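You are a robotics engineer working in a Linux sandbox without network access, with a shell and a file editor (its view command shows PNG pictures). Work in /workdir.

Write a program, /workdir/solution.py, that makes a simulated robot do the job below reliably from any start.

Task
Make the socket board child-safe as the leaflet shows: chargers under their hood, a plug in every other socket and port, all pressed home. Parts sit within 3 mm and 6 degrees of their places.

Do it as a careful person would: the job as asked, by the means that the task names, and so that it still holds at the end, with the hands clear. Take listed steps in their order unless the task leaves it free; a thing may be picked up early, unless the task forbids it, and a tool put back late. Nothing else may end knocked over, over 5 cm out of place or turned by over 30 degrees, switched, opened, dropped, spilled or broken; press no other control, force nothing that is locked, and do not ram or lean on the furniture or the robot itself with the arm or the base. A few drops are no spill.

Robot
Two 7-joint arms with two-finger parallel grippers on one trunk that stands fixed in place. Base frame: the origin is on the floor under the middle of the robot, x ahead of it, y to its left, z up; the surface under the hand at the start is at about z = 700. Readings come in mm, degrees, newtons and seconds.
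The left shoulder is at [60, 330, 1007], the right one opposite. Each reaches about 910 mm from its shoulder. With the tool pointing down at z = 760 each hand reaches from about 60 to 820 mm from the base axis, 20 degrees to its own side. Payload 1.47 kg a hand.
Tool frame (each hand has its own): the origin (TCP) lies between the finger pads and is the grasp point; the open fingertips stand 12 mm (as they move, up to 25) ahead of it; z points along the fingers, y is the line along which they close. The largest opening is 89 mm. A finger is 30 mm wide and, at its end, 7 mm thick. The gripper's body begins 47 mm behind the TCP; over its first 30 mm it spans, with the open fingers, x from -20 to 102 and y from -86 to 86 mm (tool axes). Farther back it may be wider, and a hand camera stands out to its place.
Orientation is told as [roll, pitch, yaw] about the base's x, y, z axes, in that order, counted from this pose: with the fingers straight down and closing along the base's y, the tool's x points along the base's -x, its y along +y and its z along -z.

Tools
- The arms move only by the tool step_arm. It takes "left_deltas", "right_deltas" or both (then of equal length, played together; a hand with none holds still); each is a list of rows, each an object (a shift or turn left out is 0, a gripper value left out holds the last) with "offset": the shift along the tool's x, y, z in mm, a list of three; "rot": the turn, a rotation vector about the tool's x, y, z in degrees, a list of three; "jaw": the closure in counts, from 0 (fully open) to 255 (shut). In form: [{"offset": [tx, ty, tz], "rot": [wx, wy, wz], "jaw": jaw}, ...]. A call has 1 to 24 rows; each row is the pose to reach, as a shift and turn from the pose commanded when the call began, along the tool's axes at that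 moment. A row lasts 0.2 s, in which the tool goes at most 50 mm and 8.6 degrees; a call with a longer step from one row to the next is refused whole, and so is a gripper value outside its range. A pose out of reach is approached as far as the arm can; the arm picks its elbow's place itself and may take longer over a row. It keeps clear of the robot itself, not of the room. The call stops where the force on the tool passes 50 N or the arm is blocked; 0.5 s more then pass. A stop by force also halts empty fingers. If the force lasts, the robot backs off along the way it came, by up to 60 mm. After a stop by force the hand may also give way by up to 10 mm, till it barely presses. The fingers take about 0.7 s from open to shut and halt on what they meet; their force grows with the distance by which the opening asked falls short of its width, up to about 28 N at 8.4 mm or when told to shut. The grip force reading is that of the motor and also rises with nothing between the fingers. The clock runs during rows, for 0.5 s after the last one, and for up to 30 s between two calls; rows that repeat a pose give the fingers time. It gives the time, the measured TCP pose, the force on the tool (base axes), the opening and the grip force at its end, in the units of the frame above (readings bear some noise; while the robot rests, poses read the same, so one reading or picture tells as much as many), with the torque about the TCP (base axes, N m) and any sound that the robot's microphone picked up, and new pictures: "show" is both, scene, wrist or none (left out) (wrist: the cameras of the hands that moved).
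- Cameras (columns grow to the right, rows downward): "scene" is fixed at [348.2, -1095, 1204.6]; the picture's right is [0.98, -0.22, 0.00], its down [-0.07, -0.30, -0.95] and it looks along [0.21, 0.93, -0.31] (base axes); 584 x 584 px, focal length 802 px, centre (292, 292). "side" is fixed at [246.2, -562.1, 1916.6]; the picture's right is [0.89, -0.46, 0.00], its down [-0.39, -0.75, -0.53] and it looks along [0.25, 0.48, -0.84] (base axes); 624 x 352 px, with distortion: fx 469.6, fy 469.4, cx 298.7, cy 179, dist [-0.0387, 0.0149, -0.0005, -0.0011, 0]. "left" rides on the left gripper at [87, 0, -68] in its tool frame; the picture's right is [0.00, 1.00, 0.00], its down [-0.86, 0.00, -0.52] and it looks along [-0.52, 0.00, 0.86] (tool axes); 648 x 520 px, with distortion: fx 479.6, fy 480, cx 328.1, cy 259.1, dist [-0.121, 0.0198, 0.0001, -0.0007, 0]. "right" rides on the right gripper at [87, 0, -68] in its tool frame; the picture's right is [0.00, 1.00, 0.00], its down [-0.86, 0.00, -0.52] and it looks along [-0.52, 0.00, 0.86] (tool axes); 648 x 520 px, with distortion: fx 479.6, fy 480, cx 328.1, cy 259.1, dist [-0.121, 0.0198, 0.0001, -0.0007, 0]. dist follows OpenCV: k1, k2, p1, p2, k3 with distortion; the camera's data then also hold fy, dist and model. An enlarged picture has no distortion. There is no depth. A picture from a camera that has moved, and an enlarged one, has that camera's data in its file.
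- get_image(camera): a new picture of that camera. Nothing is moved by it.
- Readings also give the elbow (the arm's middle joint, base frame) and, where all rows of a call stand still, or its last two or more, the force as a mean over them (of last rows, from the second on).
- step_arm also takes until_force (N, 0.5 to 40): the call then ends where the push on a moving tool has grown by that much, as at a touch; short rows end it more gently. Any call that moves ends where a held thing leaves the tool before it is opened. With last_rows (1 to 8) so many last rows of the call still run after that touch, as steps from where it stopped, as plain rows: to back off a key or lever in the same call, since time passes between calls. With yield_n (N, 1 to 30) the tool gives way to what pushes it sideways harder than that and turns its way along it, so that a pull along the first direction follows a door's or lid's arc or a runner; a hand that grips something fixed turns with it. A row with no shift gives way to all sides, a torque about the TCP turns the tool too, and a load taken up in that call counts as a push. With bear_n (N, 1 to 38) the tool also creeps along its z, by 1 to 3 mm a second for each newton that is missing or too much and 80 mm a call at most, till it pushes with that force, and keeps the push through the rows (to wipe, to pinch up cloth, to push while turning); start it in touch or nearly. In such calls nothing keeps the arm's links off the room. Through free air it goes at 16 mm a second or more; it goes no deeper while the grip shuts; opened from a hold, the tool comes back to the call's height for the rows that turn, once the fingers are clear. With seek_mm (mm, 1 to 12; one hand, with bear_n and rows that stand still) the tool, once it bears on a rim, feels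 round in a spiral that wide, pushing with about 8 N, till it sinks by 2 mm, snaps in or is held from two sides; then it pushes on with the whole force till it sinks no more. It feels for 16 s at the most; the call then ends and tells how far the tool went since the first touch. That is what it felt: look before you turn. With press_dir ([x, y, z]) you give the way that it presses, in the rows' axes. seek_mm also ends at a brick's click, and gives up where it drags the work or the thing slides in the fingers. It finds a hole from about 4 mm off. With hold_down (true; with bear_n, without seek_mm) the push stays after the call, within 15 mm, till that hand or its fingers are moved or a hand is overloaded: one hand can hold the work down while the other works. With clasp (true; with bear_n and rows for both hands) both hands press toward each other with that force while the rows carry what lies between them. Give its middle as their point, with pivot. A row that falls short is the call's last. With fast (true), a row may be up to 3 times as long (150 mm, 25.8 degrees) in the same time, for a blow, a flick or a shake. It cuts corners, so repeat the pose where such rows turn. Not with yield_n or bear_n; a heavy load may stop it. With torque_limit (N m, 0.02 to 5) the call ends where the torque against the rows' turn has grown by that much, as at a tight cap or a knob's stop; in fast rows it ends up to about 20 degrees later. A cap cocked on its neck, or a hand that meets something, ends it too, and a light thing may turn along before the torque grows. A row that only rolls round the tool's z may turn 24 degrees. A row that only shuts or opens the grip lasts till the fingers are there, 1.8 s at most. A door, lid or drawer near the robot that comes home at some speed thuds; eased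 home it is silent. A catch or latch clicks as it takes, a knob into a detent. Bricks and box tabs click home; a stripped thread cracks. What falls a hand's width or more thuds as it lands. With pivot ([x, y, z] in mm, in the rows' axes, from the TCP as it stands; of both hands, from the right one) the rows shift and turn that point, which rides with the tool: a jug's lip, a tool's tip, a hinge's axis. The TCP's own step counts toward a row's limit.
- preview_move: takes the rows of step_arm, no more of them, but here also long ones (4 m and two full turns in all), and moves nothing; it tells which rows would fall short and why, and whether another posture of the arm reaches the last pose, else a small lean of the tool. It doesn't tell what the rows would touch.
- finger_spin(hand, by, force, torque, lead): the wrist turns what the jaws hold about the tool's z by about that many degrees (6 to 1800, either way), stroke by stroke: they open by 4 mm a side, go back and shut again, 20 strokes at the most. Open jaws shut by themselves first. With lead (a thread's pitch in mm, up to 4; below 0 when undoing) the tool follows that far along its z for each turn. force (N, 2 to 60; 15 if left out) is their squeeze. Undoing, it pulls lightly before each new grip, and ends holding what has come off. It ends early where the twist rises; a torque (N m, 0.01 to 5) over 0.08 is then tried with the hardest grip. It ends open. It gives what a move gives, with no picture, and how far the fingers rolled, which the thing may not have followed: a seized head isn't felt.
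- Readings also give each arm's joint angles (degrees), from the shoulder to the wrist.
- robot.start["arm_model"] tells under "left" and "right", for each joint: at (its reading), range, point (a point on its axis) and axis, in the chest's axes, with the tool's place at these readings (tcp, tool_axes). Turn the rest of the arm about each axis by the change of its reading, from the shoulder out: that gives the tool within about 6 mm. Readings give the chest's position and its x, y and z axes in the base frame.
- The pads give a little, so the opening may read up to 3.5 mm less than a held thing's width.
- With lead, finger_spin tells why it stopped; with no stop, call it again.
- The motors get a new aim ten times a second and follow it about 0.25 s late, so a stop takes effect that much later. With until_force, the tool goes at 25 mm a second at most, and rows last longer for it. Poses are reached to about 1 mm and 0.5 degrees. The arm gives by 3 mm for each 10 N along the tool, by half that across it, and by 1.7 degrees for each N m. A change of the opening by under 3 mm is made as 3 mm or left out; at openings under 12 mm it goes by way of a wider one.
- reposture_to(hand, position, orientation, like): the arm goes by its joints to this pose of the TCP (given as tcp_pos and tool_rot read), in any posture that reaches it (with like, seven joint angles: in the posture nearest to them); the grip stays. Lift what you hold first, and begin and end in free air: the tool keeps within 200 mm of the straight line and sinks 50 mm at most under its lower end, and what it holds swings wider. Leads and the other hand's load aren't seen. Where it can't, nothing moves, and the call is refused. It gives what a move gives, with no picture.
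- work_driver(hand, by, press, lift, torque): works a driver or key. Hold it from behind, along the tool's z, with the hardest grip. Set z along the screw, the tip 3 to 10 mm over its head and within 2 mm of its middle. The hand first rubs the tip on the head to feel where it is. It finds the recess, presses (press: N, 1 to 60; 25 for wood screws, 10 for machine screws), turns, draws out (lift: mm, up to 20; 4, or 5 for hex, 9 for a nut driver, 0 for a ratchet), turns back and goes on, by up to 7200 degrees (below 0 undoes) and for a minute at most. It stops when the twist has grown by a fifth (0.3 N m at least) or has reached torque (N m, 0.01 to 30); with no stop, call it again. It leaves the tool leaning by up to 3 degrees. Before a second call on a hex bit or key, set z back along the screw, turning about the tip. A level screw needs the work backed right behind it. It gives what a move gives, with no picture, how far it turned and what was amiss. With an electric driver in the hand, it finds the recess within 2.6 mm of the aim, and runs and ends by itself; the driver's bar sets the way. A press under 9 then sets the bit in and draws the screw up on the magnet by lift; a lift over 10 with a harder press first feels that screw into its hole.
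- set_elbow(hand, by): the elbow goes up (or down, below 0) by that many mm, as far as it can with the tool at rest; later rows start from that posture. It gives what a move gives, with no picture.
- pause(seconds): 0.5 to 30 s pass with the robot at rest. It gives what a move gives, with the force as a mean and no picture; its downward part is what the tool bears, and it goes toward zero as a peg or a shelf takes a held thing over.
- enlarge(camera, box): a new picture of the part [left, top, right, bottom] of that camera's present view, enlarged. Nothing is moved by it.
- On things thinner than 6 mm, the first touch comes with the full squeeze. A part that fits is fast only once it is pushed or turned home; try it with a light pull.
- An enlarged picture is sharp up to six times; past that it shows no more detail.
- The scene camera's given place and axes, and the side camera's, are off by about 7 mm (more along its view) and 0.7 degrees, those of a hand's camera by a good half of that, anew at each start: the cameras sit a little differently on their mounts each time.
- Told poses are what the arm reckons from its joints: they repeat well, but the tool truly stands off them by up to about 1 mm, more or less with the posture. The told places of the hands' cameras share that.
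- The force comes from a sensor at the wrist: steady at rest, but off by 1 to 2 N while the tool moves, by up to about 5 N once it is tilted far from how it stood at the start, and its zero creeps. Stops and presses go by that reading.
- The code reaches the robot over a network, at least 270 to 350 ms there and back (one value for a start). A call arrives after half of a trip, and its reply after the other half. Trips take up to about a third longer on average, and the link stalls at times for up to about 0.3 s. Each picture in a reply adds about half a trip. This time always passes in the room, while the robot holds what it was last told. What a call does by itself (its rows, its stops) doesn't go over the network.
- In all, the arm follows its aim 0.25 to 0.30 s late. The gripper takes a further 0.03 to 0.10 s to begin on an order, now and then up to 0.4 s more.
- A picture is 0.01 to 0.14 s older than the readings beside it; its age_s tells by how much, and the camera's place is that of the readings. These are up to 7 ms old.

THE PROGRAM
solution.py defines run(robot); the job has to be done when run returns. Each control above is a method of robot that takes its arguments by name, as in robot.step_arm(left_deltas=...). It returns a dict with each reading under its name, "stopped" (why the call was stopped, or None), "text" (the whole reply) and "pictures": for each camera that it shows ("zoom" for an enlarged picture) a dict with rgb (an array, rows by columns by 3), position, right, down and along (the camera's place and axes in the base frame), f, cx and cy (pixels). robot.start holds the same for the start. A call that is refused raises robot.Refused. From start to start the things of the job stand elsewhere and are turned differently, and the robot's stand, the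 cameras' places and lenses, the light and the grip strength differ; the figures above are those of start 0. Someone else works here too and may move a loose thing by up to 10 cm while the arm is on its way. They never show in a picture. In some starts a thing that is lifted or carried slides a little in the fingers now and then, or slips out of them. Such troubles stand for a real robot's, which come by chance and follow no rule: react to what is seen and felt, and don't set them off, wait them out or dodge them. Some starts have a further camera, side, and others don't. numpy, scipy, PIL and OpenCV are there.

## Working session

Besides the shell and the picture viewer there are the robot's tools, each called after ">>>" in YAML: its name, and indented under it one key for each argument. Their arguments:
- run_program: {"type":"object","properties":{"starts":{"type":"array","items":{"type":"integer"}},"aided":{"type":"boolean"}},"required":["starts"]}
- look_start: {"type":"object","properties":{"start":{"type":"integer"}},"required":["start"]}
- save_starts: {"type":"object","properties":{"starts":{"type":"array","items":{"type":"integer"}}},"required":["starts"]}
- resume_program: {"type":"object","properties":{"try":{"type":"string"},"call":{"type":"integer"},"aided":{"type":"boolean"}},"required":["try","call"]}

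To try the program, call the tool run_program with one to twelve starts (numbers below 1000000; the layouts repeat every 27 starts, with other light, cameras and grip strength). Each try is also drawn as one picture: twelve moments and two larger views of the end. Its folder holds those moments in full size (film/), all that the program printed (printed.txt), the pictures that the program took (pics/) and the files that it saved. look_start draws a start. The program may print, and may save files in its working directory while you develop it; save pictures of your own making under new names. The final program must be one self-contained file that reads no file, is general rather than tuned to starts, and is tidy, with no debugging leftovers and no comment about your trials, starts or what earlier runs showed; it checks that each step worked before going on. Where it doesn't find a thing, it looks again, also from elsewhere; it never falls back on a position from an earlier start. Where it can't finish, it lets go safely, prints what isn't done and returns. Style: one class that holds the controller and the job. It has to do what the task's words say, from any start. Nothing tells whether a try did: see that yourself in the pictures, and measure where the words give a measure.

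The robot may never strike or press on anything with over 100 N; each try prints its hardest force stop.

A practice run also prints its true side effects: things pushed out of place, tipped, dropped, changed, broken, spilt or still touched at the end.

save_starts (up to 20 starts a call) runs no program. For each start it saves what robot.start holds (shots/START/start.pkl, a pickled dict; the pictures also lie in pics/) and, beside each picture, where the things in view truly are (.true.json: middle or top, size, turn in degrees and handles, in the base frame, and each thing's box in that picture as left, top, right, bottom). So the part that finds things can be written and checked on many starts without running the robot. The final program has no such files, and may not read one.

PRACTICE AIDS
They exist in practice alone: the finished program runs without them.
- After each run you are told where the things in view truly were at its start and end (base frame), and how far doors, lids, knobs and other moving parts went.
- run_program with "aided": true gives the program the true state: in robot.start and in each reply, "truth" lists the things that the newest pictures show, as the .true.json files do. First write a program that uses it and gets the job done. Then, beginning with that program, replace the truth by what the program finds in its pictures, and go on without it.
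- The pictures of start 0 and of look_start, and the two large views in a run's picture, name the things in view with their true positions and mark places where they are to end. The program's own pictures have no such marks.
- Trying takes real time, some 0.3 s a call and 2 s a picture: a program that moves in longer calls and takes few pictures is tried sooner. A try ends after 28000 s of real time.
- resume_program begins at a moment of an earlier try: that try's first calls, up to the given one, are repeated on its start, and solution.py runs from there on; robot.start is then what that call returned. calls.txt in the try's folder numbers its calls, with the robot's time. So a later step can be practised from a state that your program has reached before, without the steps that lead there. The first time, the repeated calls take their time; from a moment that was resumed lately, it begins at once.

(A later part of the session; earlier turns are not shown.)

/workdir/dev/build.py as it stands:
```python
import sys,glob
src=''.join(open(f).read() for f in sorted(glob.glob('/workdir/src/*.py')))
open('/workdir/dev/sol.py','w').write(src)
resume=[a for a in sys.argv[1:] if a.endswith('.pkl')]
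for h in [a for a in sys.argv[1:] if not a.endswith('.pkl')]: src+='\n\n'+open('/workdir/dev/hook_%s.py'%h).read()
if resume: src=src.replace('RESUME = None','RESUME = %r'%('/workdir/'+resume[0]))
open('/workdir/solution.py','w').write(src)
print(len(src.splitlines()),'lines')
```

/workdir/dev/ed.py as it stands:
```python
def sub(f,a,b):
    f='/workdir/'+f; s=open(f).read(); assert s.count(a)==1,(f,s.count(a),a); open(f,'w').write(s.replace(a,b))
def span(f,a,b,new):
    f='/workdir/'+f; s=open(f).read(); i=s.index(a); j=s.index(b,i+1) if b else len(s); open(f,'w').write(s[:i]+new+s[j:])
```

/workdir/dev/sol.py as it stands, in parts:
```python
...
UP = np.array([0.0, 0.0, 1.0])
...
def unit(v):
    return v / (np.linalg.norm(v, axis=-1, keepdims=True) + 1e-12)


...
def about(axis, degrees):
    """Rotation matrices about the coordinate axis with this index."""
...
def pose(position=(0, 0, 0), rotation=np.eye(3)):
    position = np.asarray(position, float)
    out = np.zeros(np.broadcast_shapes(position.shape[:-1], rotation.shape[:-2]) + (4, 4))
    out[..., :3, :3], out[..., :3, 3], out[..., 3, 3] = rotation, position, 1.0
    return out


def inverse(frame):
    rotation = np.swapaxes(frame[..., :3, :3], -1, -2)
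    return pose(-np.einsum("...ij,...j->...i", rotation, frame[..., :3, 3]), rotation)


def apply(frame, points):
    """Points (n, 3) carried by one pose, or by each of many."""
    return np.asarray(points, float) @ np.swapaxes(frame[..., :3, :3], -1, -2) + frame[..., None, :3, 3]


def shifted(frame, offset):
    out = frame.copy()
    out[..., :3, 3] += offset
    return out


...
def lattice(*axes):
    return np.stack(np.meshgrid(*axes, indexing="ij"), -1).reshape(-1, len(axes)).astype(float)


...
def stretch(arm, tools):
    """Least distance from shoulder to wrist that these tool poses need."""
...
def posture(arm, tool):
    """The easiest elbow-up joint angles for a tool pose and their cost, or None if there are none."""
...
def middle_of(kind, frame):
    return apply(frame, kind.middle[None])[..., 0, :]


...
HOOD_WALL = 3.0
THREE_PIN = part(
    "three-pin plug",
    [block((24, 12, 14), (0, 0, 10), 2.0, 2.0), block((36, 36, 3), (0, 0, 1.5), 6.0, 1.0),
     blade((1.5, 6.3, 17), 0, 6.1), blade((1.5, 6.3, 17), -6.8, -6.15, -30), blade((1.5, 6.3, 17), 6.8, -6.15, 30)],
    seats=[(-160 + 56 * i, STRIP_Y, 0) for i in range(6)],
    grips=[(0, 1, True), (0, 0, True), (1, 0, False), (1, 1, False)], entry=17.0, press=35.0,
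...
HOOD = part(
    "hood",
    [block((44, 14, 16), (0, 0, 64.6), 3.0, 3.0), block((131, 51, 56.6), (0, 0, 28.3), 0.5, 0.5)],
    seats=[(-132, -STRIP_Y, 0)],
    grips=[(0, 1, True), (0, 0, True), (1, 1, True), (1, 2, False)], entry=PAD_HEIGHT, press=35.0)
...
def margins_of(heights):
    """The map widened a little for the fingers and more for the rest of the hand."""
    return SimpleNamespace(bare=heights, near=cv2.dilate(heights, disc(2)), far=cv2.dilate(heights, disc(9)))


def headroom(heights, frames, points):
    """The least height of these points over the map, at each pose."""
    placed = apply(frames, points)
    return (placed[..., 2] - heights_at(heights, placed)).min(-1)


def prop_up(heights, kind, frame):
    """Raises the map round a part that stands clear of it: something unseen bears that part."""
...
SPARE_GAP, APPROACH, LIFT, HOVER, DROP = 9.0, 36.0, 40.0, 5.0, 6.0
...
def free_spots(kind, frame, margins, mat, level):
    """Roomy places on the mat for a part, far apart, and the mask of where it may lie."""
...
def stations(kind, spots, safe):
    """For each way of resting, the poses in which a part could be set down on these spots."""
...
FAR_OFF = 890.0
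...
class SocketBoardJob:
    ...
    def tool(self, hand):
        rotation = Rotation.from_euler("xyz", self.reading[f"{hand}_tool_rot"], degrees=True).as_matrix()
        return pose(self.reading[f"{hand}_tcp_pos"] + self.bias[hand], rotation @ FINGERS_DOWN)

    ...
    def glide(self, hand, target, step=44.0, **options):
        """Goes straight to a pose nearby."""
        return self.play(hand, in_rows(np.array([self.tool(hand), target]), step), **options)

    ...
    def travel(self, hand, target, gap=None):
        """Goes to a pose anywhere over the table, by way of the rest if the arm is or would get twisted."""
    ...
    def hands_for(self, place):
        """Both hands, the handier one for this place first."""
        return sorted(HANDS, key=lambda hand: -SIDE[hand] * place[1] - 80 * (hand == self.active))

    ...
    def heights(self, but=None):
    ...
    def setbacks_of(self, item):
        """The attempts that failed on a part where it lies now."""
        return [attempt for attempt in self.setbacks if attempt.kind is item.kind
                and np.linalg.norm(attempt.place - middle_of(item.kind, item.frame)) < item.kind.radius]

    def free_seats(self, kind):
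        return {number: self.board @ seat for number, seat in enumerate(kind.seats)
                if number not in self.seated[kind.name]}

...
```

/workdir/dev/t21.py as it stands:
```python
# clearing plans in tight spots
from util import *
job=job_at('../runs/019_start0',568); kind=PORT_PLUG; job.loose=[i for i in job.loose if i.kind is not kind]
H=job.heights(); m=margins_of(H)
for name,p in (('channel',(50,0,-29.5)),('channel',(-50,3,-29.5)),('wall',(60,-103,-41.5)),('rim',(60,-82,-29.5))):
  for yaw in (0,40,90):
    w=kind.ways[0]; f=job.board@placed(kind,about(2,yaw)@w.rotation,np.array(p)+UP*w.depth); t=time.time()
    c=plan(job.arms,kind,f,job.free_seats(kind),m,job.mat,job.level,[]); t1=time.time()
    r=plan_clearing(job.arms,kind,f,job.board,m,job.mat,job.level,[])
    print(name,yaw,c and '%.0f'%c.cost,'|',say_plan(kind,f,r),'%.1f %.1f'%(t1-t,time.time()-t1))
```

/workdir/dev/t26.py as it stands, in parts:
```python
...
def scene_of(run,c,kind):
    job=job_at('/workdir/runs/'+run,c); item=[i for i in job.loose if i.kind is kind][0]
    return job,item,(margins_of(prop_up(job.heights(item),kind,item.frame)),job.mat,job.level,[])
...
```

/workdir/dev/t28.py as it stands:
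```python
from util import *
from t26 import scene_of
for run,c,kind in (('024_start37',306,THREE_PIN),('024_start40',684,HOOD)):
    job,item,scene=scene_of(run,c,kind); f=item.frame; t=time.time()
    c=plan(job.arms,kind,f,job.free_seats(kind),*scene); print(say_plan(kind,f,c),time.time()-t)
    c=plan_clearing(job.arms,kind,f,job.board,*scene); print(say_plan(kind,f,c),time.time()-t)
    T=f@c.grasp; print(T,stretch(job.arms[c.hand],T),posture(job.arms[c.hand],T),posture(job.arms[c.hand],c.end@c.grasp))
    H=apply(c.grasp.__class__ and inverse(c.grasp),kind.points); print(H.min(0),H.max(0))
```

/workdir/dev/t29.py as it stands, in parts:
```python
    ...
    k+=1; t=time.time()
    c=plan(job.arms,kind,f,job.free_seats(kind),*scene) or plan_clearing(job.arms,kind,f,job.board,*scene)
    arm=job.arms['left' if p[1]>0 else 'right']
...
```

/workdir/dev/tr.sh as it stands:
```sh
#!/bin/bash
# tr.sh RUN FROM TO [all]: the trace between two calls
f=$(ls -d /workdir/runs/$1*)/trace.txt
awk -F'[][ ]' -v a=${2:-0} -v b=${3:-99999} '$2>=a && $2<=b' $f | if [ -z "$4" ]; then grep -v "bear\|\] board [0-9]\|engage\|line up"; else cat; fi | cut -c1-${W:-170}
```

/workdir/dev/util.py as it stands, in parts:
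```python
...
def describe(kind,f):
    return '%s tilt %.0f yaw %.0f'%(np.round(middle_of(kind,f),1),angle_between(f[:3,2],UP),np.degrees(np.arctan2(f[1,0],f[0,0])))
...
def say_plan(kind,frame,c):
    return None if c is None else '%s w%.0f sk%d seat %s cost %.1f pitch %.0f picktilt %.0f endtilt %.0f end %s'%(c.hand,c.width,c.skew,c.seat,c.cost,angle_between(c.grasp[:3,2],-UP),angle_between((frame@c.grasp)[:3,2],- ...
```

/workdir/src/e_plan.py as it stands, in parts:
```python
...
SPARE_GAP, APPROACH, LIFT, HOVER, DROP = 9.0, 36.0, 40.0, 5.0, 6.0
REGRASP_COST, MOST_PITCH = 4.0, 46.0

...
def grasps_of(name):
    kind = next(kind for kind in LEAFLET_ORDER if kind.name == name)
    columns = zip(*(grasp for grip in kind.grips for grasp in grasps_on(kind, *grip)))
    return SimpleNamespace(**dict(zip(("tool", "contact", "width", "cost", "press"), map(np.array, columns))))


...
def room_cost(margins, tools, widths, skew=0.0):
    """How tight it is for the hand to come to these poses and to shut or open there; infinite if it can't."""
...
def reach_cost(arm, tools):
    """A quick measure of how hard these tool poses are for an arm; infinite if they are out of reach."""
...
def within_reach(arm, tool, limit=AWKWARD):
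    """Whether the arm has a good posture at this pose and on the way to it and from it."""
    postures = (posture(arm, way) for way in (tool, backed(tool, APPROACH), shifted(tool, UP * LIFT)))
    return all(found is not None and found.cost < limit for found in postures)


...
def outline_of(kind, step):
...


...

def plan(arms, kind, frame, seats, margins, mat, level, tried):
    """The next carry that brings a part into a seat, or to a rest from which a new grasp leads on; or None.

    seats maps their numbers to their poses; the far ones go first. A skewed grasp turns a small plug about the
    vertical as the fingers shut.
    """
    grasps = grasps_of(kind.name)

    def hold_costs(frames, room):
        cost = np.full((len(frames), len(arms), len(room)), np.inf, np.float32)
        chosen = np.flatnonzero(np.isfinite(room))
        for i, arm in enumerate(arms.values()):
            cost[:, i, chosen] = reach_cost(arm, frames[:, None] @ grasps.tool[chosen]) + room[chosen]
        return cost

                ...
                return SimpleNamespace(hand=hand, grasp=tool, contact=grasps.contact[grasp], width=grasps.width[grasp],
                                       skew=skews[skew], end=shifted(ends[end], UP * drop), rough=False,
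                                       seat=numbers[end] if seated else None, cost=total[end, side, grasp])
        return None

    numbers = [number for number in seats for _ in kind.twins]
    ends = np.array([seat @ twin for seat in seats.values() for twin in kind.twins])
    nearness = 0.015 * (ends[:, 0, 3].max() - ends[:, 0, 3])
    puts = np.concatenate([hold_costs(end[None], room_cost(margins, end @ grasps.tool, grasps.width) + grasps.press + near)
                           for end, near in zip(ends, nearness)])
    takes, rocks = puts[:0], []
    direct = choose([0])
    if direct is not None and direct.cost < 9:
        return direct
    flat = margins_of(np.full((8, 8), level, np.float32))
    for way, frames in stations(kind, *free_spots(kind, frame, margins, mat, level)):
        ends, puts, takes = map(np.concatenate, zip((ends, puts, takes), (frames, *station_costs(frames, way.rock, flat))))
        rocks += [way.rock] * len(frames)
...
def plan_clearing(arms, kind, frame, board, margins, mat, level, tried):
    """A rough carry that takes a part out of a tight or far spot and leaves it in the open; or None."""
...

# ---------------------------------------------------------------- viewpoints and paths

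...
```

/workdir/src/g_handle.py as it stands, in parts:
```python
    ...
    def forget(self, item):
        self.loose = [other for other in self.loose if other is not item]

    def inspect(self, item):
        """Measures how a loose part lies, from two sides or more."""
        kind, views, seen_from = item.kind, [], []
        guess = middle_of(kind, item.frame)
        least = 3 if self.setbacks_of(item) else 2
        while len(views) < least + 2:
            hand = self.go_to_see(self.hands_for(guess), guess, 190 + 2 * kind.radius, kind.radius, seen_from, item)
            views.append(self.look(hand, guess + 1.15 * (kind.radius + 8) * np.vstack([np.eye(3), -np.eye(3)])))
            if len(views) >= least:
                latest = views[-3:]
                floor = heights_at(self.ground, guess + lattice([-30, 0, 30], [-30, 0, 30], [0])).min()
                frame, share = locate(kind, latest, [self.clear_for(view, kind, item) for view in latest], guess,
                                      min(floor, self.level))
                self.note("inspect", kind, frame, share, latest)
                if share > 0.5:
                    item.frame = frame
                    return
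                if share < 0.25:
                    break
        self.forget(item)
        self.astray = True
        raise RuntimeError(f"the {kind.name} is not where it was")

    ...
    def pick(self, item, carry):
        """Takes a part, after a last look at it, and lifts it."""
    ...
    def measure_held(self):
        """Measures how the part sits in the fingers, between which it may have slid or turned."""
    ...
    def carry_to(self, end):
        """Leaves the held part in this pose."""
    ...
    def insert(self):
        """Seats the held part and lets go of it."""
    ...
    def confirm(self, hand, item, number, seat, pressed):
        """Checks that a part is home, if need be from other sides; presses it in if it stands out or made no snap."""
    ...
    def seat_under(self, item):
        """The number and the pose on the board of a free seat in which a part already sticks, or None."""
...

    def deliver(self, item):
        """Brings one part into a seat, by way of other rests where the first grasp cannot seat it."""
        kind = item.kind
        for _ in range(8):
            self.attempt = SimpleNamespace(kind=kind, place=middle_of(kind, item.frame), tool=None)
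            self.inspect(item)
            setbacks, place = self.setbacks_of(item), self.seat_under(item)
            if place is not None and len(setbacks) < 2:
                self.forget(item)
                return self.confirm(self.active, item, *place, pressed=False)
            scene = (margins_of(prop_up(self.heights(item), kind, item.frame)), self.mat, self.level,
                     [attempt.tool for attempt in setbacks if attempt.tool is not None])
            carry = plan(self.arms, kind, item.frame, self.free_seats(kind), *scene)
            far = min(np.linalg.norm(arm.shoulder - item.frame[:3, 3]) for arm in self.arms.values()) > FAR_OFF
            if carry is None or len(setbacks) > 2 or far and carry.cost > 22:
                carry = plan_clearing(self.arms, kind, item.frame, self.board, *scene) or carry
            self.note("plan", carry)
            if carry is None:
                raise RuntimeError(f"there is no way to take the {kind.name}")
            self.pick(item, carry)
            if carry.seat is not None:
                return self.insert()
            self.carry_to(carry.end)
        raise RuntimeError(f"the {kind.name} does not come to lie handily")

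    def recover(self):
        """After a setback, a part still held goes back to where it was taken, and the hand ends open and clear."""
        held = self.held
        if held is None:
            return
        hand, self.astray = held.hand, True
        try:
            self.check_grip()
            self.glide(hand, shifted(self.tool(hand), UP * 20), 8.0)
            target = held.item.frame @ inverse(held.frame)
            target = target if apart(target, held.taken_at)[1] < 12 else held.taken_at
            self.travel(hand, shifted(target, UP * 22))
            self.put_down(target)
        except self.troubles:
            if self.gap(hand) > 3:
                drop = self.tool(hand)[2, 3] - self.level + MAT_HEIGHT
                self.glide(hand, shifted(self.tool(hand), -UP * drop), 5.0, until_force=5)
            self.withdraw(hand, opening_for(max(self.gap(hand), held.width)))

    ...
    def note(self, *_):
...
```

View /workdir/runs/027_start45/film.png

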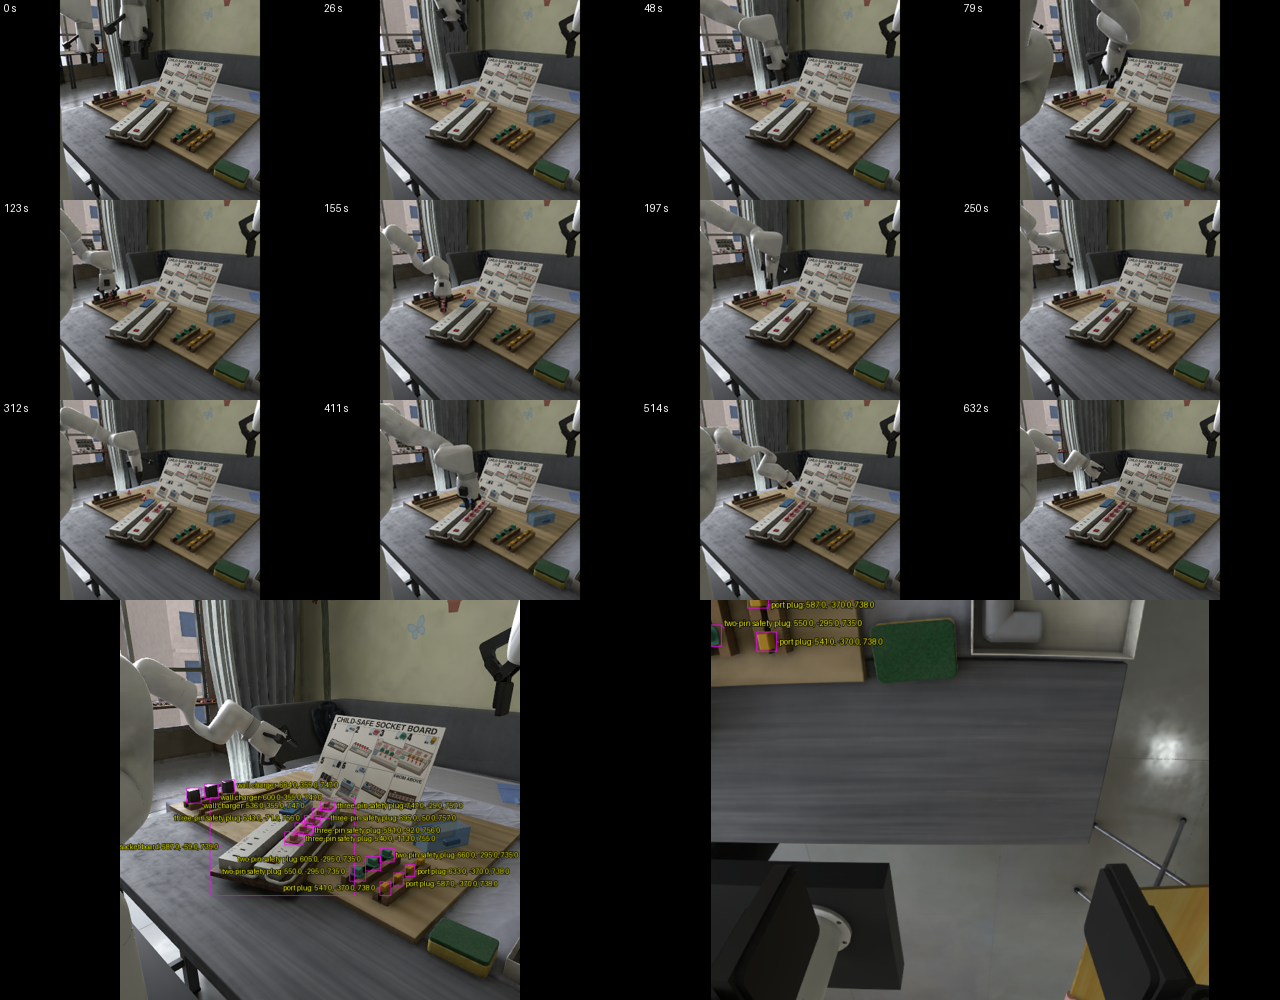

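```bash
cd /workdir/dev && cp -r ../src src_027 && python - <<'E'
from ed import *
sub('src/e_plan.py','''def plan(arms, kind, frame, seats, margins, mat, level, tried):
    """The next carry that brings a part into a seat, or to a rest from which a new grasp leads on; or None.

    seats maps their numbers to their poses; the far ones go first. A skewed grasp turns a small plug about the
    vertical as the fingers shut.
    """''','''def plan(arms, kind, frame, seats, pressing, margins, mat, level, tried):
    """The next carry that brings a part into a seat, or to a rest from which a new grasp leads on; or None.

    seats maps their numbers to their poses; the far ones go first. With pressing, the last grasp has to be one that
    can press the part home. A skewed grasp turns a small plug about the vertical as the fingers shut.
    """''')
sub('src/e_plan.py','''    puts = np.concatenate([hold_costs(end[None], room_cost(margins, end @ grasps.tool, grasps.width) + grasps.press + near)
''','''    effort = grasps.press if pressing else 0.0
    puts = np.concatenate([hold_costs(end[None], room_cost(margins, end @ grasps.tool, grasps.width) + effort + near)
''')
sub('src/e_plan.py','''# ---------------------------------------------------------------- viewpoints''','''def raking_poses(arm, kind, frame, margins):
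    """The steepest poses of the hood, open side down, from which its far wall can draw a part toward the arm."""
    points, middle = apply(frame, kind.points), middle_of(kind, frame)
    (x, y, _), grasps, found = middle - arm.shoulder, grasps_of(HOOD.name), []
    for pitch, yaw in lattice([35, 28, 22, 16, 10], np.degrees(np.arctan2(y, x)) + np.array([0, -12, 12, -24, 24])):
        level = pose([*middle[:2], points[:, 2].min()], about(2, yaw))
        local = apply(inverse(level), points)
        rim = [local[:, 0].max() + 5, (local[:, 1].max() + local[:, 1].min()) / 2, 0.25 * local[:, 2].max()]
        hood = level @ pose(rim, about(1, pitch)) @ pose([HOOD_WALL - HOOD.pieces[1].half[0], 0, 0])
        stroke = shifted(hood[None].repeat(8, 0), np.outer(np.linspace(0, -STROKE, 8), level[:3, 0]))
        tools = hood @ grasps.tool
        tools = tools[np.isfinite(reach_cost(arm, tools) + room_cost(margins, tools, grasps.width))]
        if len(found) < 4 and headroom(margins.near, stroke, outline_of(HOOD, 8.0)).min() > 1 and any(
                within_reach(arm, tool) for tool in tools[np.argsort(stretch(arm, tools))[:60:3]]):
            found.append(hood)
    return found


# ---------------------------------------------------------------- viewpoints''')
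sub('src/e_plan.py','REGRASP_COST, MOST_PITCH = 4.0, 46.0','REGRASP_COST, MOST_PITCH, STROKE = 4.0, 46.0, 120.0')
span('src/g_handle.py','    def deliver(self, item):','    def recover(self):','''    def fetch(self, item, goals, pressing=True):
        """Gets a part into a grasp that can bring it to one of these poses, if need be by way of other rests."""
        kind = item.kind
        for _ in range(8):
            setbacks = self.setbacks_of(item)
            scene = (margins_of(prop_up(self.heights(item), kind, item.frame)), self.mat, self.level,
                     [attempt.tool for attempt in setbacks if attempt.tool is not None])
            carry = plan(self.arms, kind, item.frame, goals, pressing, *scene)
            far = min(np.linalg.norm(arm.shoulder - item.frame[:3, 3]) for arm in self.arms.values()) > FAR_OFF
            if carry is None or len(setbacks) > 2 or far and carry.cost > 22:
                carry = plan_clearing(self.arms, kind, item.frame, self.board, *scene) or carry
            self.note("plan", carry)
            if far and kind is not HOOD and (carry is None or carry.rough and carry.cost > 12 or len(setbacks) > 4):
                carry = None if self.rake_in(item) else carry
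            elif carry is None:
                raise RuntimeError(f"there is no way to take the {kind.name}")
            if carry is not None:
                self.pick(item, carry)
                if carry.seat is not None:
                    return carry
                self.carry_to(carry.end)
            self.inspect(item)
        raise RuntimeError(f"the {kind.name} does not come to lie handily")

    def deliver(self, item):
        """Brings one part into a seat, or presses it home if it already sticks in one."""
        self.inspect(item)
        place = self.seat_under(item)
        if place is not None and len(self.setbacks_of(item)) < 2:
            self.forget(item)
            self.confirm(self.active, item, *place, pressed=False)
        else:
            self.fetch(item, self.free_seats(item.kind))
            self.insert()

''')
sub('src/g_handle.py','''        guess = middle_of(kind, item.frame)
        least =''','''        guess = middle_of(kind, item.frame)
        self.attempt = SimpleNamespace(kind=kind, place=guess, tool=None)
        least =''')
E
python build.py log trace; cat > t31.py <<'E'
from util import *
from t26 import scene_of
job,item,scene=scene_of('027_start45',293,THREE_PIN); arm=job.arms['left']; hood=[i for i in job.loose if i.kind is HOOD][0]
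print(describe(HOOD,hood.frame),job.leaflet[:3,3],len(grasps_of('hood').cost))
for p in ([0,0,0],[-25,0,0],[15,0,0],[25,60,0],[10,150,0],[35,60,0]):
    f=shifted(item.frame,p); t=time.time(); goals=raking_poses(arm,THREE_PIN,f,scene[0])
    print('r %.0f'%np.linalg.norm((middle_of(THREE_PIN,f)-arm.shoulder)[:2]),[describe(HOOD,g)[-18:] for g in goals],'%.1fs'%(time.time()-t))
    h=hood.frame
    for step in range(4) if goals else ():
        t=time.time(); c=plan(job.arms,HOOD,h,dict(enumerate(goals)),False,margins_of(job.heights(hood)),job.mat,job.level,[])
        print('    ',say_plan(HOOD,h,c),'%.1fs'%(time.time()-t))
        if c is None: break
        if c.seat is not None: print('      ',c.grasp[:3,3],c.contact,posture(arm,c.end@c.grasp)); break
        h=c.end
E
python t31.py
```

```text
2218 lines
[ 838.8 -342.2  743.1] tilt 90 yaw -24 [886.  -24.  715.1] 3036
r 929 ['.4] tilt 35 yaw -6', '4.4] tilt 35 yaw 6', '.1] tilt 22 yaw -6', '5.1] tilt 22 yaw 6'] 1.9s
     right w57 sk0 seat None cost 9.7 pitch 90 picktilt 52 endtilt 38 end [610.  140.  781.1] tilt 90 yaw 90 2.5s
     left w51 sk0 seat 2 cost 2.7 pitch 68 picktilt 23 endtilt 46 end [962.6 234.6 775.1] tilt 22 yaw -6 1.0s
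       [-68.41   0.    56.64] [-58.98   0.    47.86] namespace(joints=array([ 6.02, 69.82,  0.02, 51.86, -0.02, 12.82, -0.  ]), cost=np.float64(1.3364292660932227), lean=np.float64(0.01951901335913389))
r 904 ['.4] tilt 35 yaw -6', '9.8] tilt 28 yaw 6'] 2.5s
     right w57 sk0 seat None cost 9.3 pitch 90 picktilt 52 endtilt 38 end [610.  140.  781.1] tilt 90 yaw 90 1.7s
     left w51 sk0 seat 0 cost 1.2 pitch 83 picktilt 8 endtilt 48 end [950.1 233.3 784.4] tilt 35 yaw -6 0.5s
       [-70.73   0.    37.61] [-59.58   0.    35.25] namespace(joints=array([ 21.5 ,  69.  , -24.58,  56.62,  54.74,  13.56, -33.  ]), cost=np.float64(1.8530078639008645), lean=np.float64(22.946404866113035))
r 944 ['.4] tilt 35 yaw -6', '4.4] tilt 35 yaw 6', '.8] tilt 28 yaw -6', '9.8] tilt 28 yaw 6'] 1.6s
     right w57 sk0 seat None cost 11.8 pitch 90 picktilt 52 endtilt 38 end [610.  140.  781.1] tilt 90 yaw 180 1.9s
     left w57 sk0 seat 2 cost 4.2 pitch 90 picktilt 15 endtilt 63 end [983.1 234.  779.8] tilt 28 yaw -6 0.7s
       [-69.14  18.53  28.3 ] [-59.17  13.46  28.3 ] namespace(joints=array([ 2.76, 77.84,  7.09, 39.76, 80.17, 13.31,  3.  ]), cost=np.float64(4.056125909505575), lean=np.float64(6.98483144076596))
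r 949 ['.4] tilt 35 yaw -2', '4] tilt 35 yaw -26', '.8] tilt 28 yaw -2', '8] tilt 28 yaw -14'] 2.2s
     right w57 sk0 seat None cost 11.7 pitch 90 picktilt 52 endtilt 38 end [610.  140.  781.1] tilt 90 yaw 90 2.3s
     left w51 sk0 seat 3 cost 3.8 pitch 83 picktilt 8 endtilt 55 end [992.2 296.6 779.8] tilt 28 yaw -14 1.0s
       [-70.73   0.    37.61] [-59.58   0.    35.25] namespace(joints=array([ -0.34,  80.05,   6.1 ,  36.67,  35.82,  12.74, -48.  ]), cost=np.float64(3.2236504980104947), lean=np.float64(6.06006121697623))
r 935 ['4.4] tilt 35 yaw 3', '.4] tilt 35 yaw -9', '.4] tilt 35 yaw 15', '4] tilt 35 yaw -21'] 2.7s
     right w57 sk0 seat None cost 10.9 pitch 90 picktilt 52 endtilt 38 end [610.  140.  781.1] tilt 90 yaw 90 2.3s
     left w51 sk0 seat 1 cost 3.2 pitch 90 picktilt 0 endtilt 55 end [984.7 383.8 784.4] tilt 35 yaw -9 1.1s
       [-68.21   0.    28.3 ] [-59.58   0.    28.3 ] namespace(joints=array([ -2.92,  77.41,  -0.39,  40.07,  51.18,  12.7 , -57.  ]), cost=np.float64(3.1959236281384644), lean=np.float64(0.38318409289556027))
r 959 ['8] tilt 28 yaw -14', '.1] tilt 22 yaw -2', '. ] tilt 16 yaw -2', ' ] tilt 16 yaw -14'] 2.5s
     right w57 sk0 seat None cost 11.5 pitch 90 picktilt 52 endtilt 38 end [610.  140.  781.1] tilt 90 yaw 90 2.2s
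     left w51 sk0 seat 2 cost 4.0 pitch 68 picktilt 23 endtilt 52 end [993.  293.4 770. ] tilt 16 yaw -2 0.9s
       [-68.41   0.    56.64] [-58.98   0.    47.86] namespace(joints=array([  9.84,  82.38, -18.89,  35.52,  36.49,  13.15, -18.  ]), cost=np.float64(3.68715794142445), lean=np.float64(18.928109657544002))
```

```bash
cd /workdir/dev && grep -h "inspect hood" ../runs/02*/trace.txt | awk '{print $7}' | sort | uniq -c | sort -k2 | tail -4; python - <<'E'
from ed import *
span('src/g_handle.py','    def fetch(self, item','    def deliver(self, item):','''    def lies_far(self, item):
        return min(np.linalg.norm(arm.shoulder - item.frame[:3, 3]) for arm in self.arms.values()) > FAR_OFF

    def next_carry(self, item, goals, pressing):
        """A carry toward the goals; a rough one for a part that is hemmed in, hard to reach or has often failed."""
        setbacks = self.setbacks_of(item)
        scene = (margins_of(prop_up(self.heights(item), item.kind, item.frame)), self.mat, self.level,
                 [attempt.tool for attempt in setbacks if attempt.tool is not None])
        carry = plan(self.arms, item.kind, item.frame, goals, pressing, *scene)
        if carry is None or len(setbacks) > 2 or self.lies_far(item) and carry.cost > 22:
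            carry = plan_clearing(self.arms, item.kind, item.frame, self.board, *scene) or carry
        self.note("plan", carry)
        return carry

    def fetch(self, item, goals, pressing=True):
        """Gets a part into a grasp that can bring it to one of these poses, if need be by way of other rests."""
        for _ in range(8):
            carry, rakes = self.next_carry(item, goals, pressing), []
            hoods = [other for other in self.loose if other.kind is HOOD and other is not item]
            if hoods and self.lies_far(item) and (carry is None or carry.rough and carry.cost > 12):
                arm = self.arms[self.hands_for(item.frame[:3, 3])[0]]
                rakes = raking_poses(arm, item.kind, item.frame, margins_of(self.heights(item)))
            if rakes:
                self.rake_in(item, hoods[0], rakes)
            elif carry is None:
                raise RuntimeError(f"there is no way to take the {item.kind.name}")
            else:
                self.pick(item, carry)
                if carry.seat is not None:
                    return carry
                self.carry_to(carry.end)
            self.inspect(item)
        raise RuntimeError(f"the {item.kind.name} does not come to lie handily")

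    def rake_in(self, item, hood, rakes):
        """Draws a part that lies beyond reach nearer with the hood, and lays the hood back where it was."""
        self.inspect(hood)
        home, carry = hood.frame, self.fetch(hood, dict(enumerate(rakes)), pressing=False)
        hand, outward = carry.hand, unit(carry.end[:3, 2] * [1, 1, 0])
        self.travel(hand, shifted(carry.end @ carry.grasp, UP * LIFT - STROKE * outward))
        self.measure_held()
        behind = carry.end @ inverse(self.held.frame)
        self.glide(hand, shifted(behind, UP * LIFT), 12.0, until_force=10)
        self.glide(hand, behind, 4.0, until_force=4)
        self.glide(hand, shifted(self.tool(hand), -STROKE * outward), 5.0, until_force=10)
        item.frame = shifted(item.frame, (self.tool(hand) - behind)[:3, 3] * [1, 1, 0] + 5 * outward)
        self.glide(hand, shifted(self.tool(hand), UP * LIFT + 12 * outward), 6.0)
        self.carry_to(hood.frame)
        self.inspect(hood)
        spots, safe = free_spots(HOOD, home, margins_of(self.heights(hood)), self.mat, self.level)
        for _, rests in itertools.islice(stations(HOOD, spots[:1], safe), 1):
            self.carry_to(self.fetch(hood, dict(enumerate(rests)), pressing=False).end)

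''')
for f in ('t28.py','t29.py','t20.py','t21.py'):
    s=open(f).read().replace('job.free_seats(kind),*scene','job.free_seats(kind),True,*scene').replace('job.free_seats(kind),m','job.free_seats(kind),True,m'); open(f,'w').write(s)
E
python build.py log trace runs/027_start45/state0286.pkl
```

```text
      1 782.0]
      2 782.1]
      1 785.2]
      1 798.2]
2247 lines
```

>>> resume_program:
  try: "027_start45"
  call: 286

```text
start 45: the program ran to its end; ended at 1397 s after 523 calls; force stops 0; side effects: none; picture: runs/028_start45/film.png
truly, at the start (base frame, mm): socket board middle [588.0, -60.0, 739.0], turned -158.0 degrees; wall charger middle [536.0, 355.0, 747.0], turned -90.0 degrees; wall charger middle [600.0, 355.0, 747.0], turned -90.0 degrees; wall charger middle [664.0, 355.0, 747.0], turned -90.0 degrees; three-pin safety plug middle [596.0, 308.0, 731.0], turned 52.0 degrees; three-pin safety plug middle [793.0, 356.0, 732.0], turned -122.0 degrees; three-pin safety plug middle [776.0, 162.0, 732.0], turned -115.0 degrees; three-pin safety plug middle [684.0, 449.0, 717.0], turned -89.0 degrees; three-pin safety plug middle [629.0, 186.0, 732.0], turned -22.0 degrees; three-pin safety plug middle [902.0, 266.0, 732.0], turned 8.0 degrees; two-pin safety plug middle [550.0, -295.0, 735.0], turned -90.0 degrees; two-pin safety plug middle [605.0, -295.0, 735.0], turned -90.0 degrees; two-pin safety plug middle [660.0, -295.0, 735.0], turned -90.0 degrees; port plug middle [541.0, -370.0, 738.0], turned -90.0 degrees; port plug middle [587.0, -370.0, 738.0], turned -90.0 degrees; port plug middle [633.0, -370.0, 738.0], turned -90.0 degrees
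truly, at the end (base frame, mm): socket board middle [587.0, -60.0, 739.0], turned -158.0 degrees; wall charger middle [723.0, 56.0, 778.0], turned -158.0 degrees; wall charger middle [687.0, 42.0, 777.0], turned -158.0 degrees; wall charger middle [650.0, 27.0, 776.0], turned -158.0 degrees; three-pin safety plug middle [539.0, -113.0, 755.0], turned -158.0 degrees; three-pin safety plug middle [591.0, -92.0, 756.0], turned -158.0 degrees; three-pin safety plug middle [747.0, -29.0, 757.0], turned -158.0 degrees; three-pin safety plug middle [695.0, -50.0, 757.0], turned -158.0 degrees; three-pin safety plug middle [643.0, -71.0, 756.0], turned -158.0 degrees; three-pin safety plug middle [487.0, -134.0, 755.0], turned -158.0 degrees; two-pin safety plug middle [603.0, 7.0, 756.0], turned 22.0 degrees; two-pin safety plug middle [564.0, -8.0, 756.0], turned -158.0 degrees; two-pin safety plug middle [525.0, -24.0, 756.0], turned 22.0 degrees; port plug middle [484.0, -41.0, 758.0], turned 21.0 degrees; port plug middle [428.0, -64.0, 758.0], turned 22.0 degrees; port plug middle [456.0, -52.0, 758.0], turned 22.0 degrees
All parts are seated.
time 1396.3 calls 524
```

```bash
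cd /workdir/dev && python sm.py 028 | cut -c1-260 | head -4; ./tr.sh 028 0 150 | cut -c1-170; ls ../runs/028_start45/film
```

```text
# 028_start45

0 three i.99/t1 NOPLAN i.94/t90 R:w56,p90>N i.81/t90 L:w51,p68>2 i.83/t90 R:w56,p90>1 i.93/t60 L:w12,p8>5 bl seek snap S0.4/.00 
131 two-p i.90/t1 R:w12,p0>0 seek snap S0.6/.00 
[0 473] === deliver three-pin plug [983. 234. 737.]
[1 477] straighten right [ -3.  16.  42.  81. -32.  62.  44.]
[7 488] inspect three-pin plug [983.3, 232.3, 738.4] tilt 1 yaw -23 share 0.99
[7 488] plan None
[8 499] straighten left [  2.  60.   7.  62. -29.  16.  -6.]
[17 514] inspect hood [839.0, -342.8, 741.6] tilt 90 yaw -24 share 0.94
[17 514] plan right w 56.6 skew 0 seat None cost 9.7 pitch 90 end [610.0, 110.8, 781.1] tilt 90 tooltilt 38
[21 526] before the grasp hood [838.9, -343.3, 742.2] tilt 90 yaw -24 share 1.00
[25 534] in hand hood [839.6, -343.4, 781.8] tilt 90 yaw -24 share 1.00 moved [-0.1, 0.5, 1.3] [0.3, -0.0, -0.2]
[30 543] in hand hood [610.0, 140.7, 801.6] tilt 90 yaw -108 share 1.00 moved [-0.5, 0.3, 0.3] [-0.0, 0.2, -0.2]
[38 562] straighten right [ 54.  35.  -7.  96. -49.  32. -92.]
[44 570] inspect hood [608.4, 141.5, 781.7] tilt 90 yaw 65 share 0.81
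[44 570] plan left w 51.0 skew 0 seat 2 cost 2.7 pitch 68 end [951.6, 235.8, 748.2] tilt 22 tooltilt 46
[47 579] before the grasp hood [609.0, 141.5, 781.3] tilt 90 yaw -14 share 1.00
[53 591] in hand hood [843.0, 247.3, 814.3] tilt 22 yaw 174 share 1.00 moved [-0.8, 0.9, 0.4] [0.0, -0.0, -0.1]
[59 609] in hand hood [855.8, 248.2, 815.7] tilt 22 yaw 174 share 1.00 moved [0.1, 0.0, -0.0] [0.1, -0.1, 0.1]
[62 615] in hand hood [608.0, 142.4, 802.2] tilt 90 yaw 71 share 0.99 moved [0.4, 0.0, 0.2] [0.1, -0.3, 0.0]
[75 635] inspect hood [608.4, 142.5, 781.4] tilt 90 yaw 63 share 0.83
[75 635] plan right w 56.6 skew 0 seat 11 cost 3.5 pitch 90 end [853.6, -317.5, 741.1] tilt 90 tooltilt 60
[76 642] straighten left [  4.  24.  39.  84. -27.  80. -74.]
[81 650] before the grasp hood [609.0, 141.8, 781.8] tilt 90 yaw -52 share 0.98
[85 658] in hand hood [609.1, 142.6, 820.9] tilt 90 yaw -5 share 1.00 moved [-1.7, 0.5, 0.4] [0.4, -0.3, 0.6]
[90 668] in hand hood [838.1, -341.6, 763.5] tilt 90 yaw 150 share 1.00 moved [0.4, 0.0, -0.3] [0.3, -0.1, 0.4]
[98 685] straighten right [   8.   46.    1.   94. -110.   37.  135.]
[104 696] inspect three-pin plug [871.9, 254.7, 733.9] tilt 60 yaw -54 share 0.93
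[104 696] plan left w 12.0 skew 0 seat 5 cost 5.2 pitch 8 end [487.8, -132.2, 756.7] tilt 1 tooltilt 8
[108 702] before the grasp three-pin plug [871.6, 255.0, 734.5] tilt 60 yaw -54 share 0.99
[112 709] in hand three-pin plug [872.8, 255.6, 774.6] tilt 60 yaw -54 share 1.00 moved [1.2, 0.9, 0.4] [0.7, 0.4, -0.2]
[116 715] in hand three-pin plug [487.6, -131.9, 804.2] tilt 1 yaw -159 share 1.00 moved [0.2, 0.2, -0.3] [0.2, 0.2, 0.2]
[119 718] in hand three-pin plug [489.6, -132.3, 781.5] tilt 1 yaw -158 share 1.00 moved [-0.4, -0.1, 0.6] [0.0, 0.0, -0.1]
[119 718] board lost
[126 734] HEARD snap
[131 739] seated three-pin plug [487.7, -132.6, 760.8] tilt 1 yaw -158 share 1.00 [0.29, 0.04, 0.43]
[131 739] === deliver two-pin plug [ 551. -294.  743.]
[133 749] straighten left [ 45.  39.   8.  87. -16.  55. -97.]
[139 755] inspect two-pin plug [550.6, -294.5, 742.7] tilt 1 yaw 90 share 0.90
[139 755] plan right w 12.0 skew 0 seat 0 cost 1.1 pitch 0 end [603.3, 9.1, 756.4] tilt 0 tooltilt 0
[142 762] before the grasp two-pin plug [550.3, -295.4, 742.7] tilt 1 yaw 90 share 0.96
[146 769] in hand two-pin plug [550.9, -295.1, 782.1] tilt 1 yaw 90 share 1.00 moved [-1.0, 0.3, 0.7] [0.1, -0.6, -0.1]
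[150 774] in hand two-pin plug [604.4, 10.7, 803.0] tilt 1 yaw -158 share 1.00 moved [0.4, 0.1, -0.2] [-0.0, 0.9, -0.1]
00_0s.png
01_36s.png
02_103s.png
03_145s.png
04_209s.png
05_330s.png
06_456s.png
07_706s.png
08_832s.png
09_974s.png
10_1200s.png
11_1397s.png
```

View /workdir/runs/028_start45/film.png

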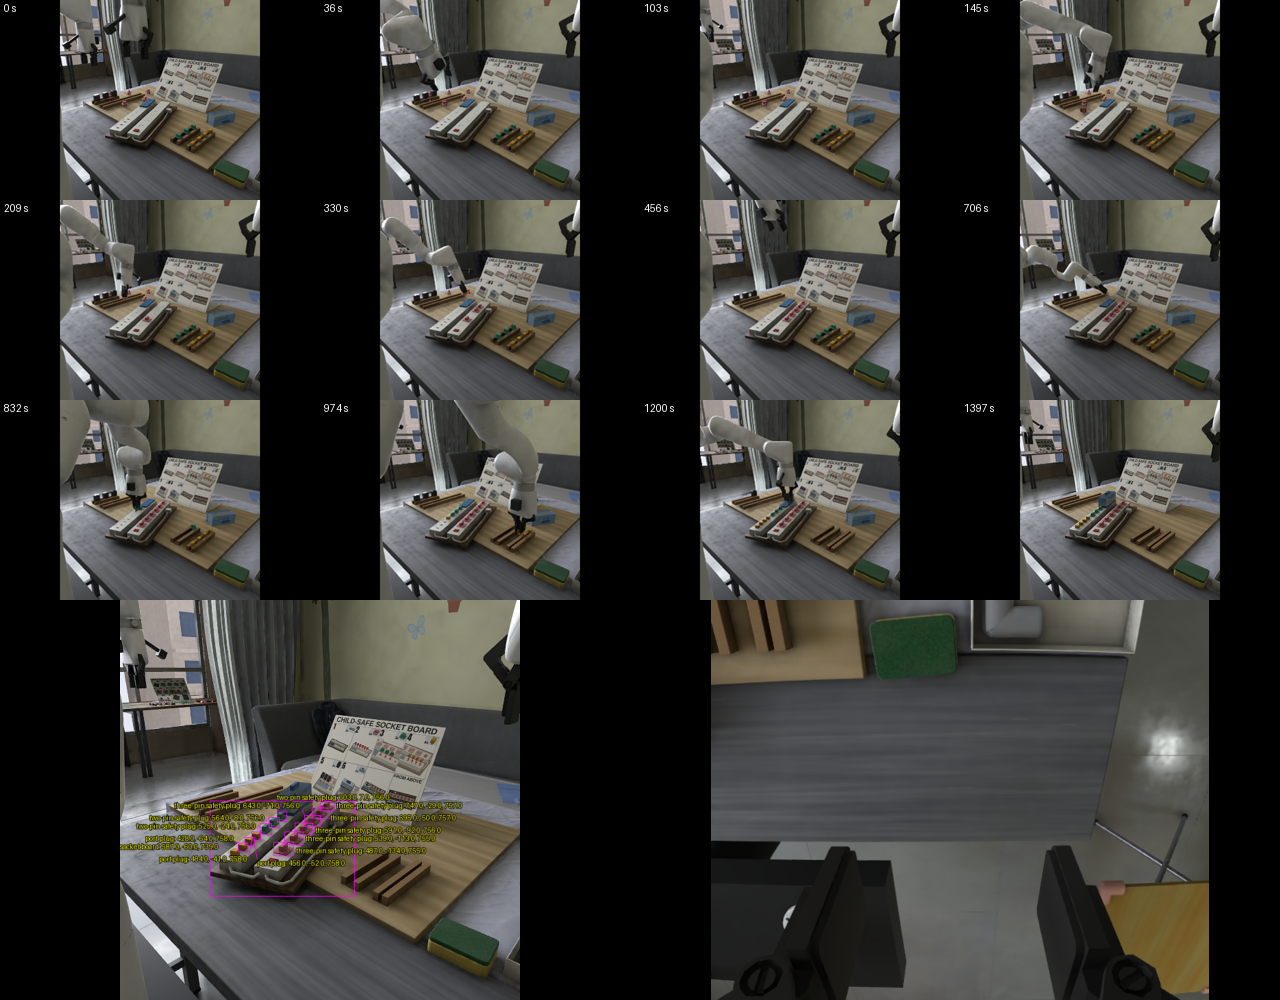

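```bash
cd /workdir && python dev/build.py log trace && wc -l solution.py src/*.py
```

```text
2247 lines
  2247 solution.py
   226 src/a_geometry.py
   154 src/b_shapes.py
   493 src/c_vision.py
   114 src/d_map.py
   368 src/e_plan.py
   334 src/f_job.py
   431 src/g_handle.py
  4367 total
```

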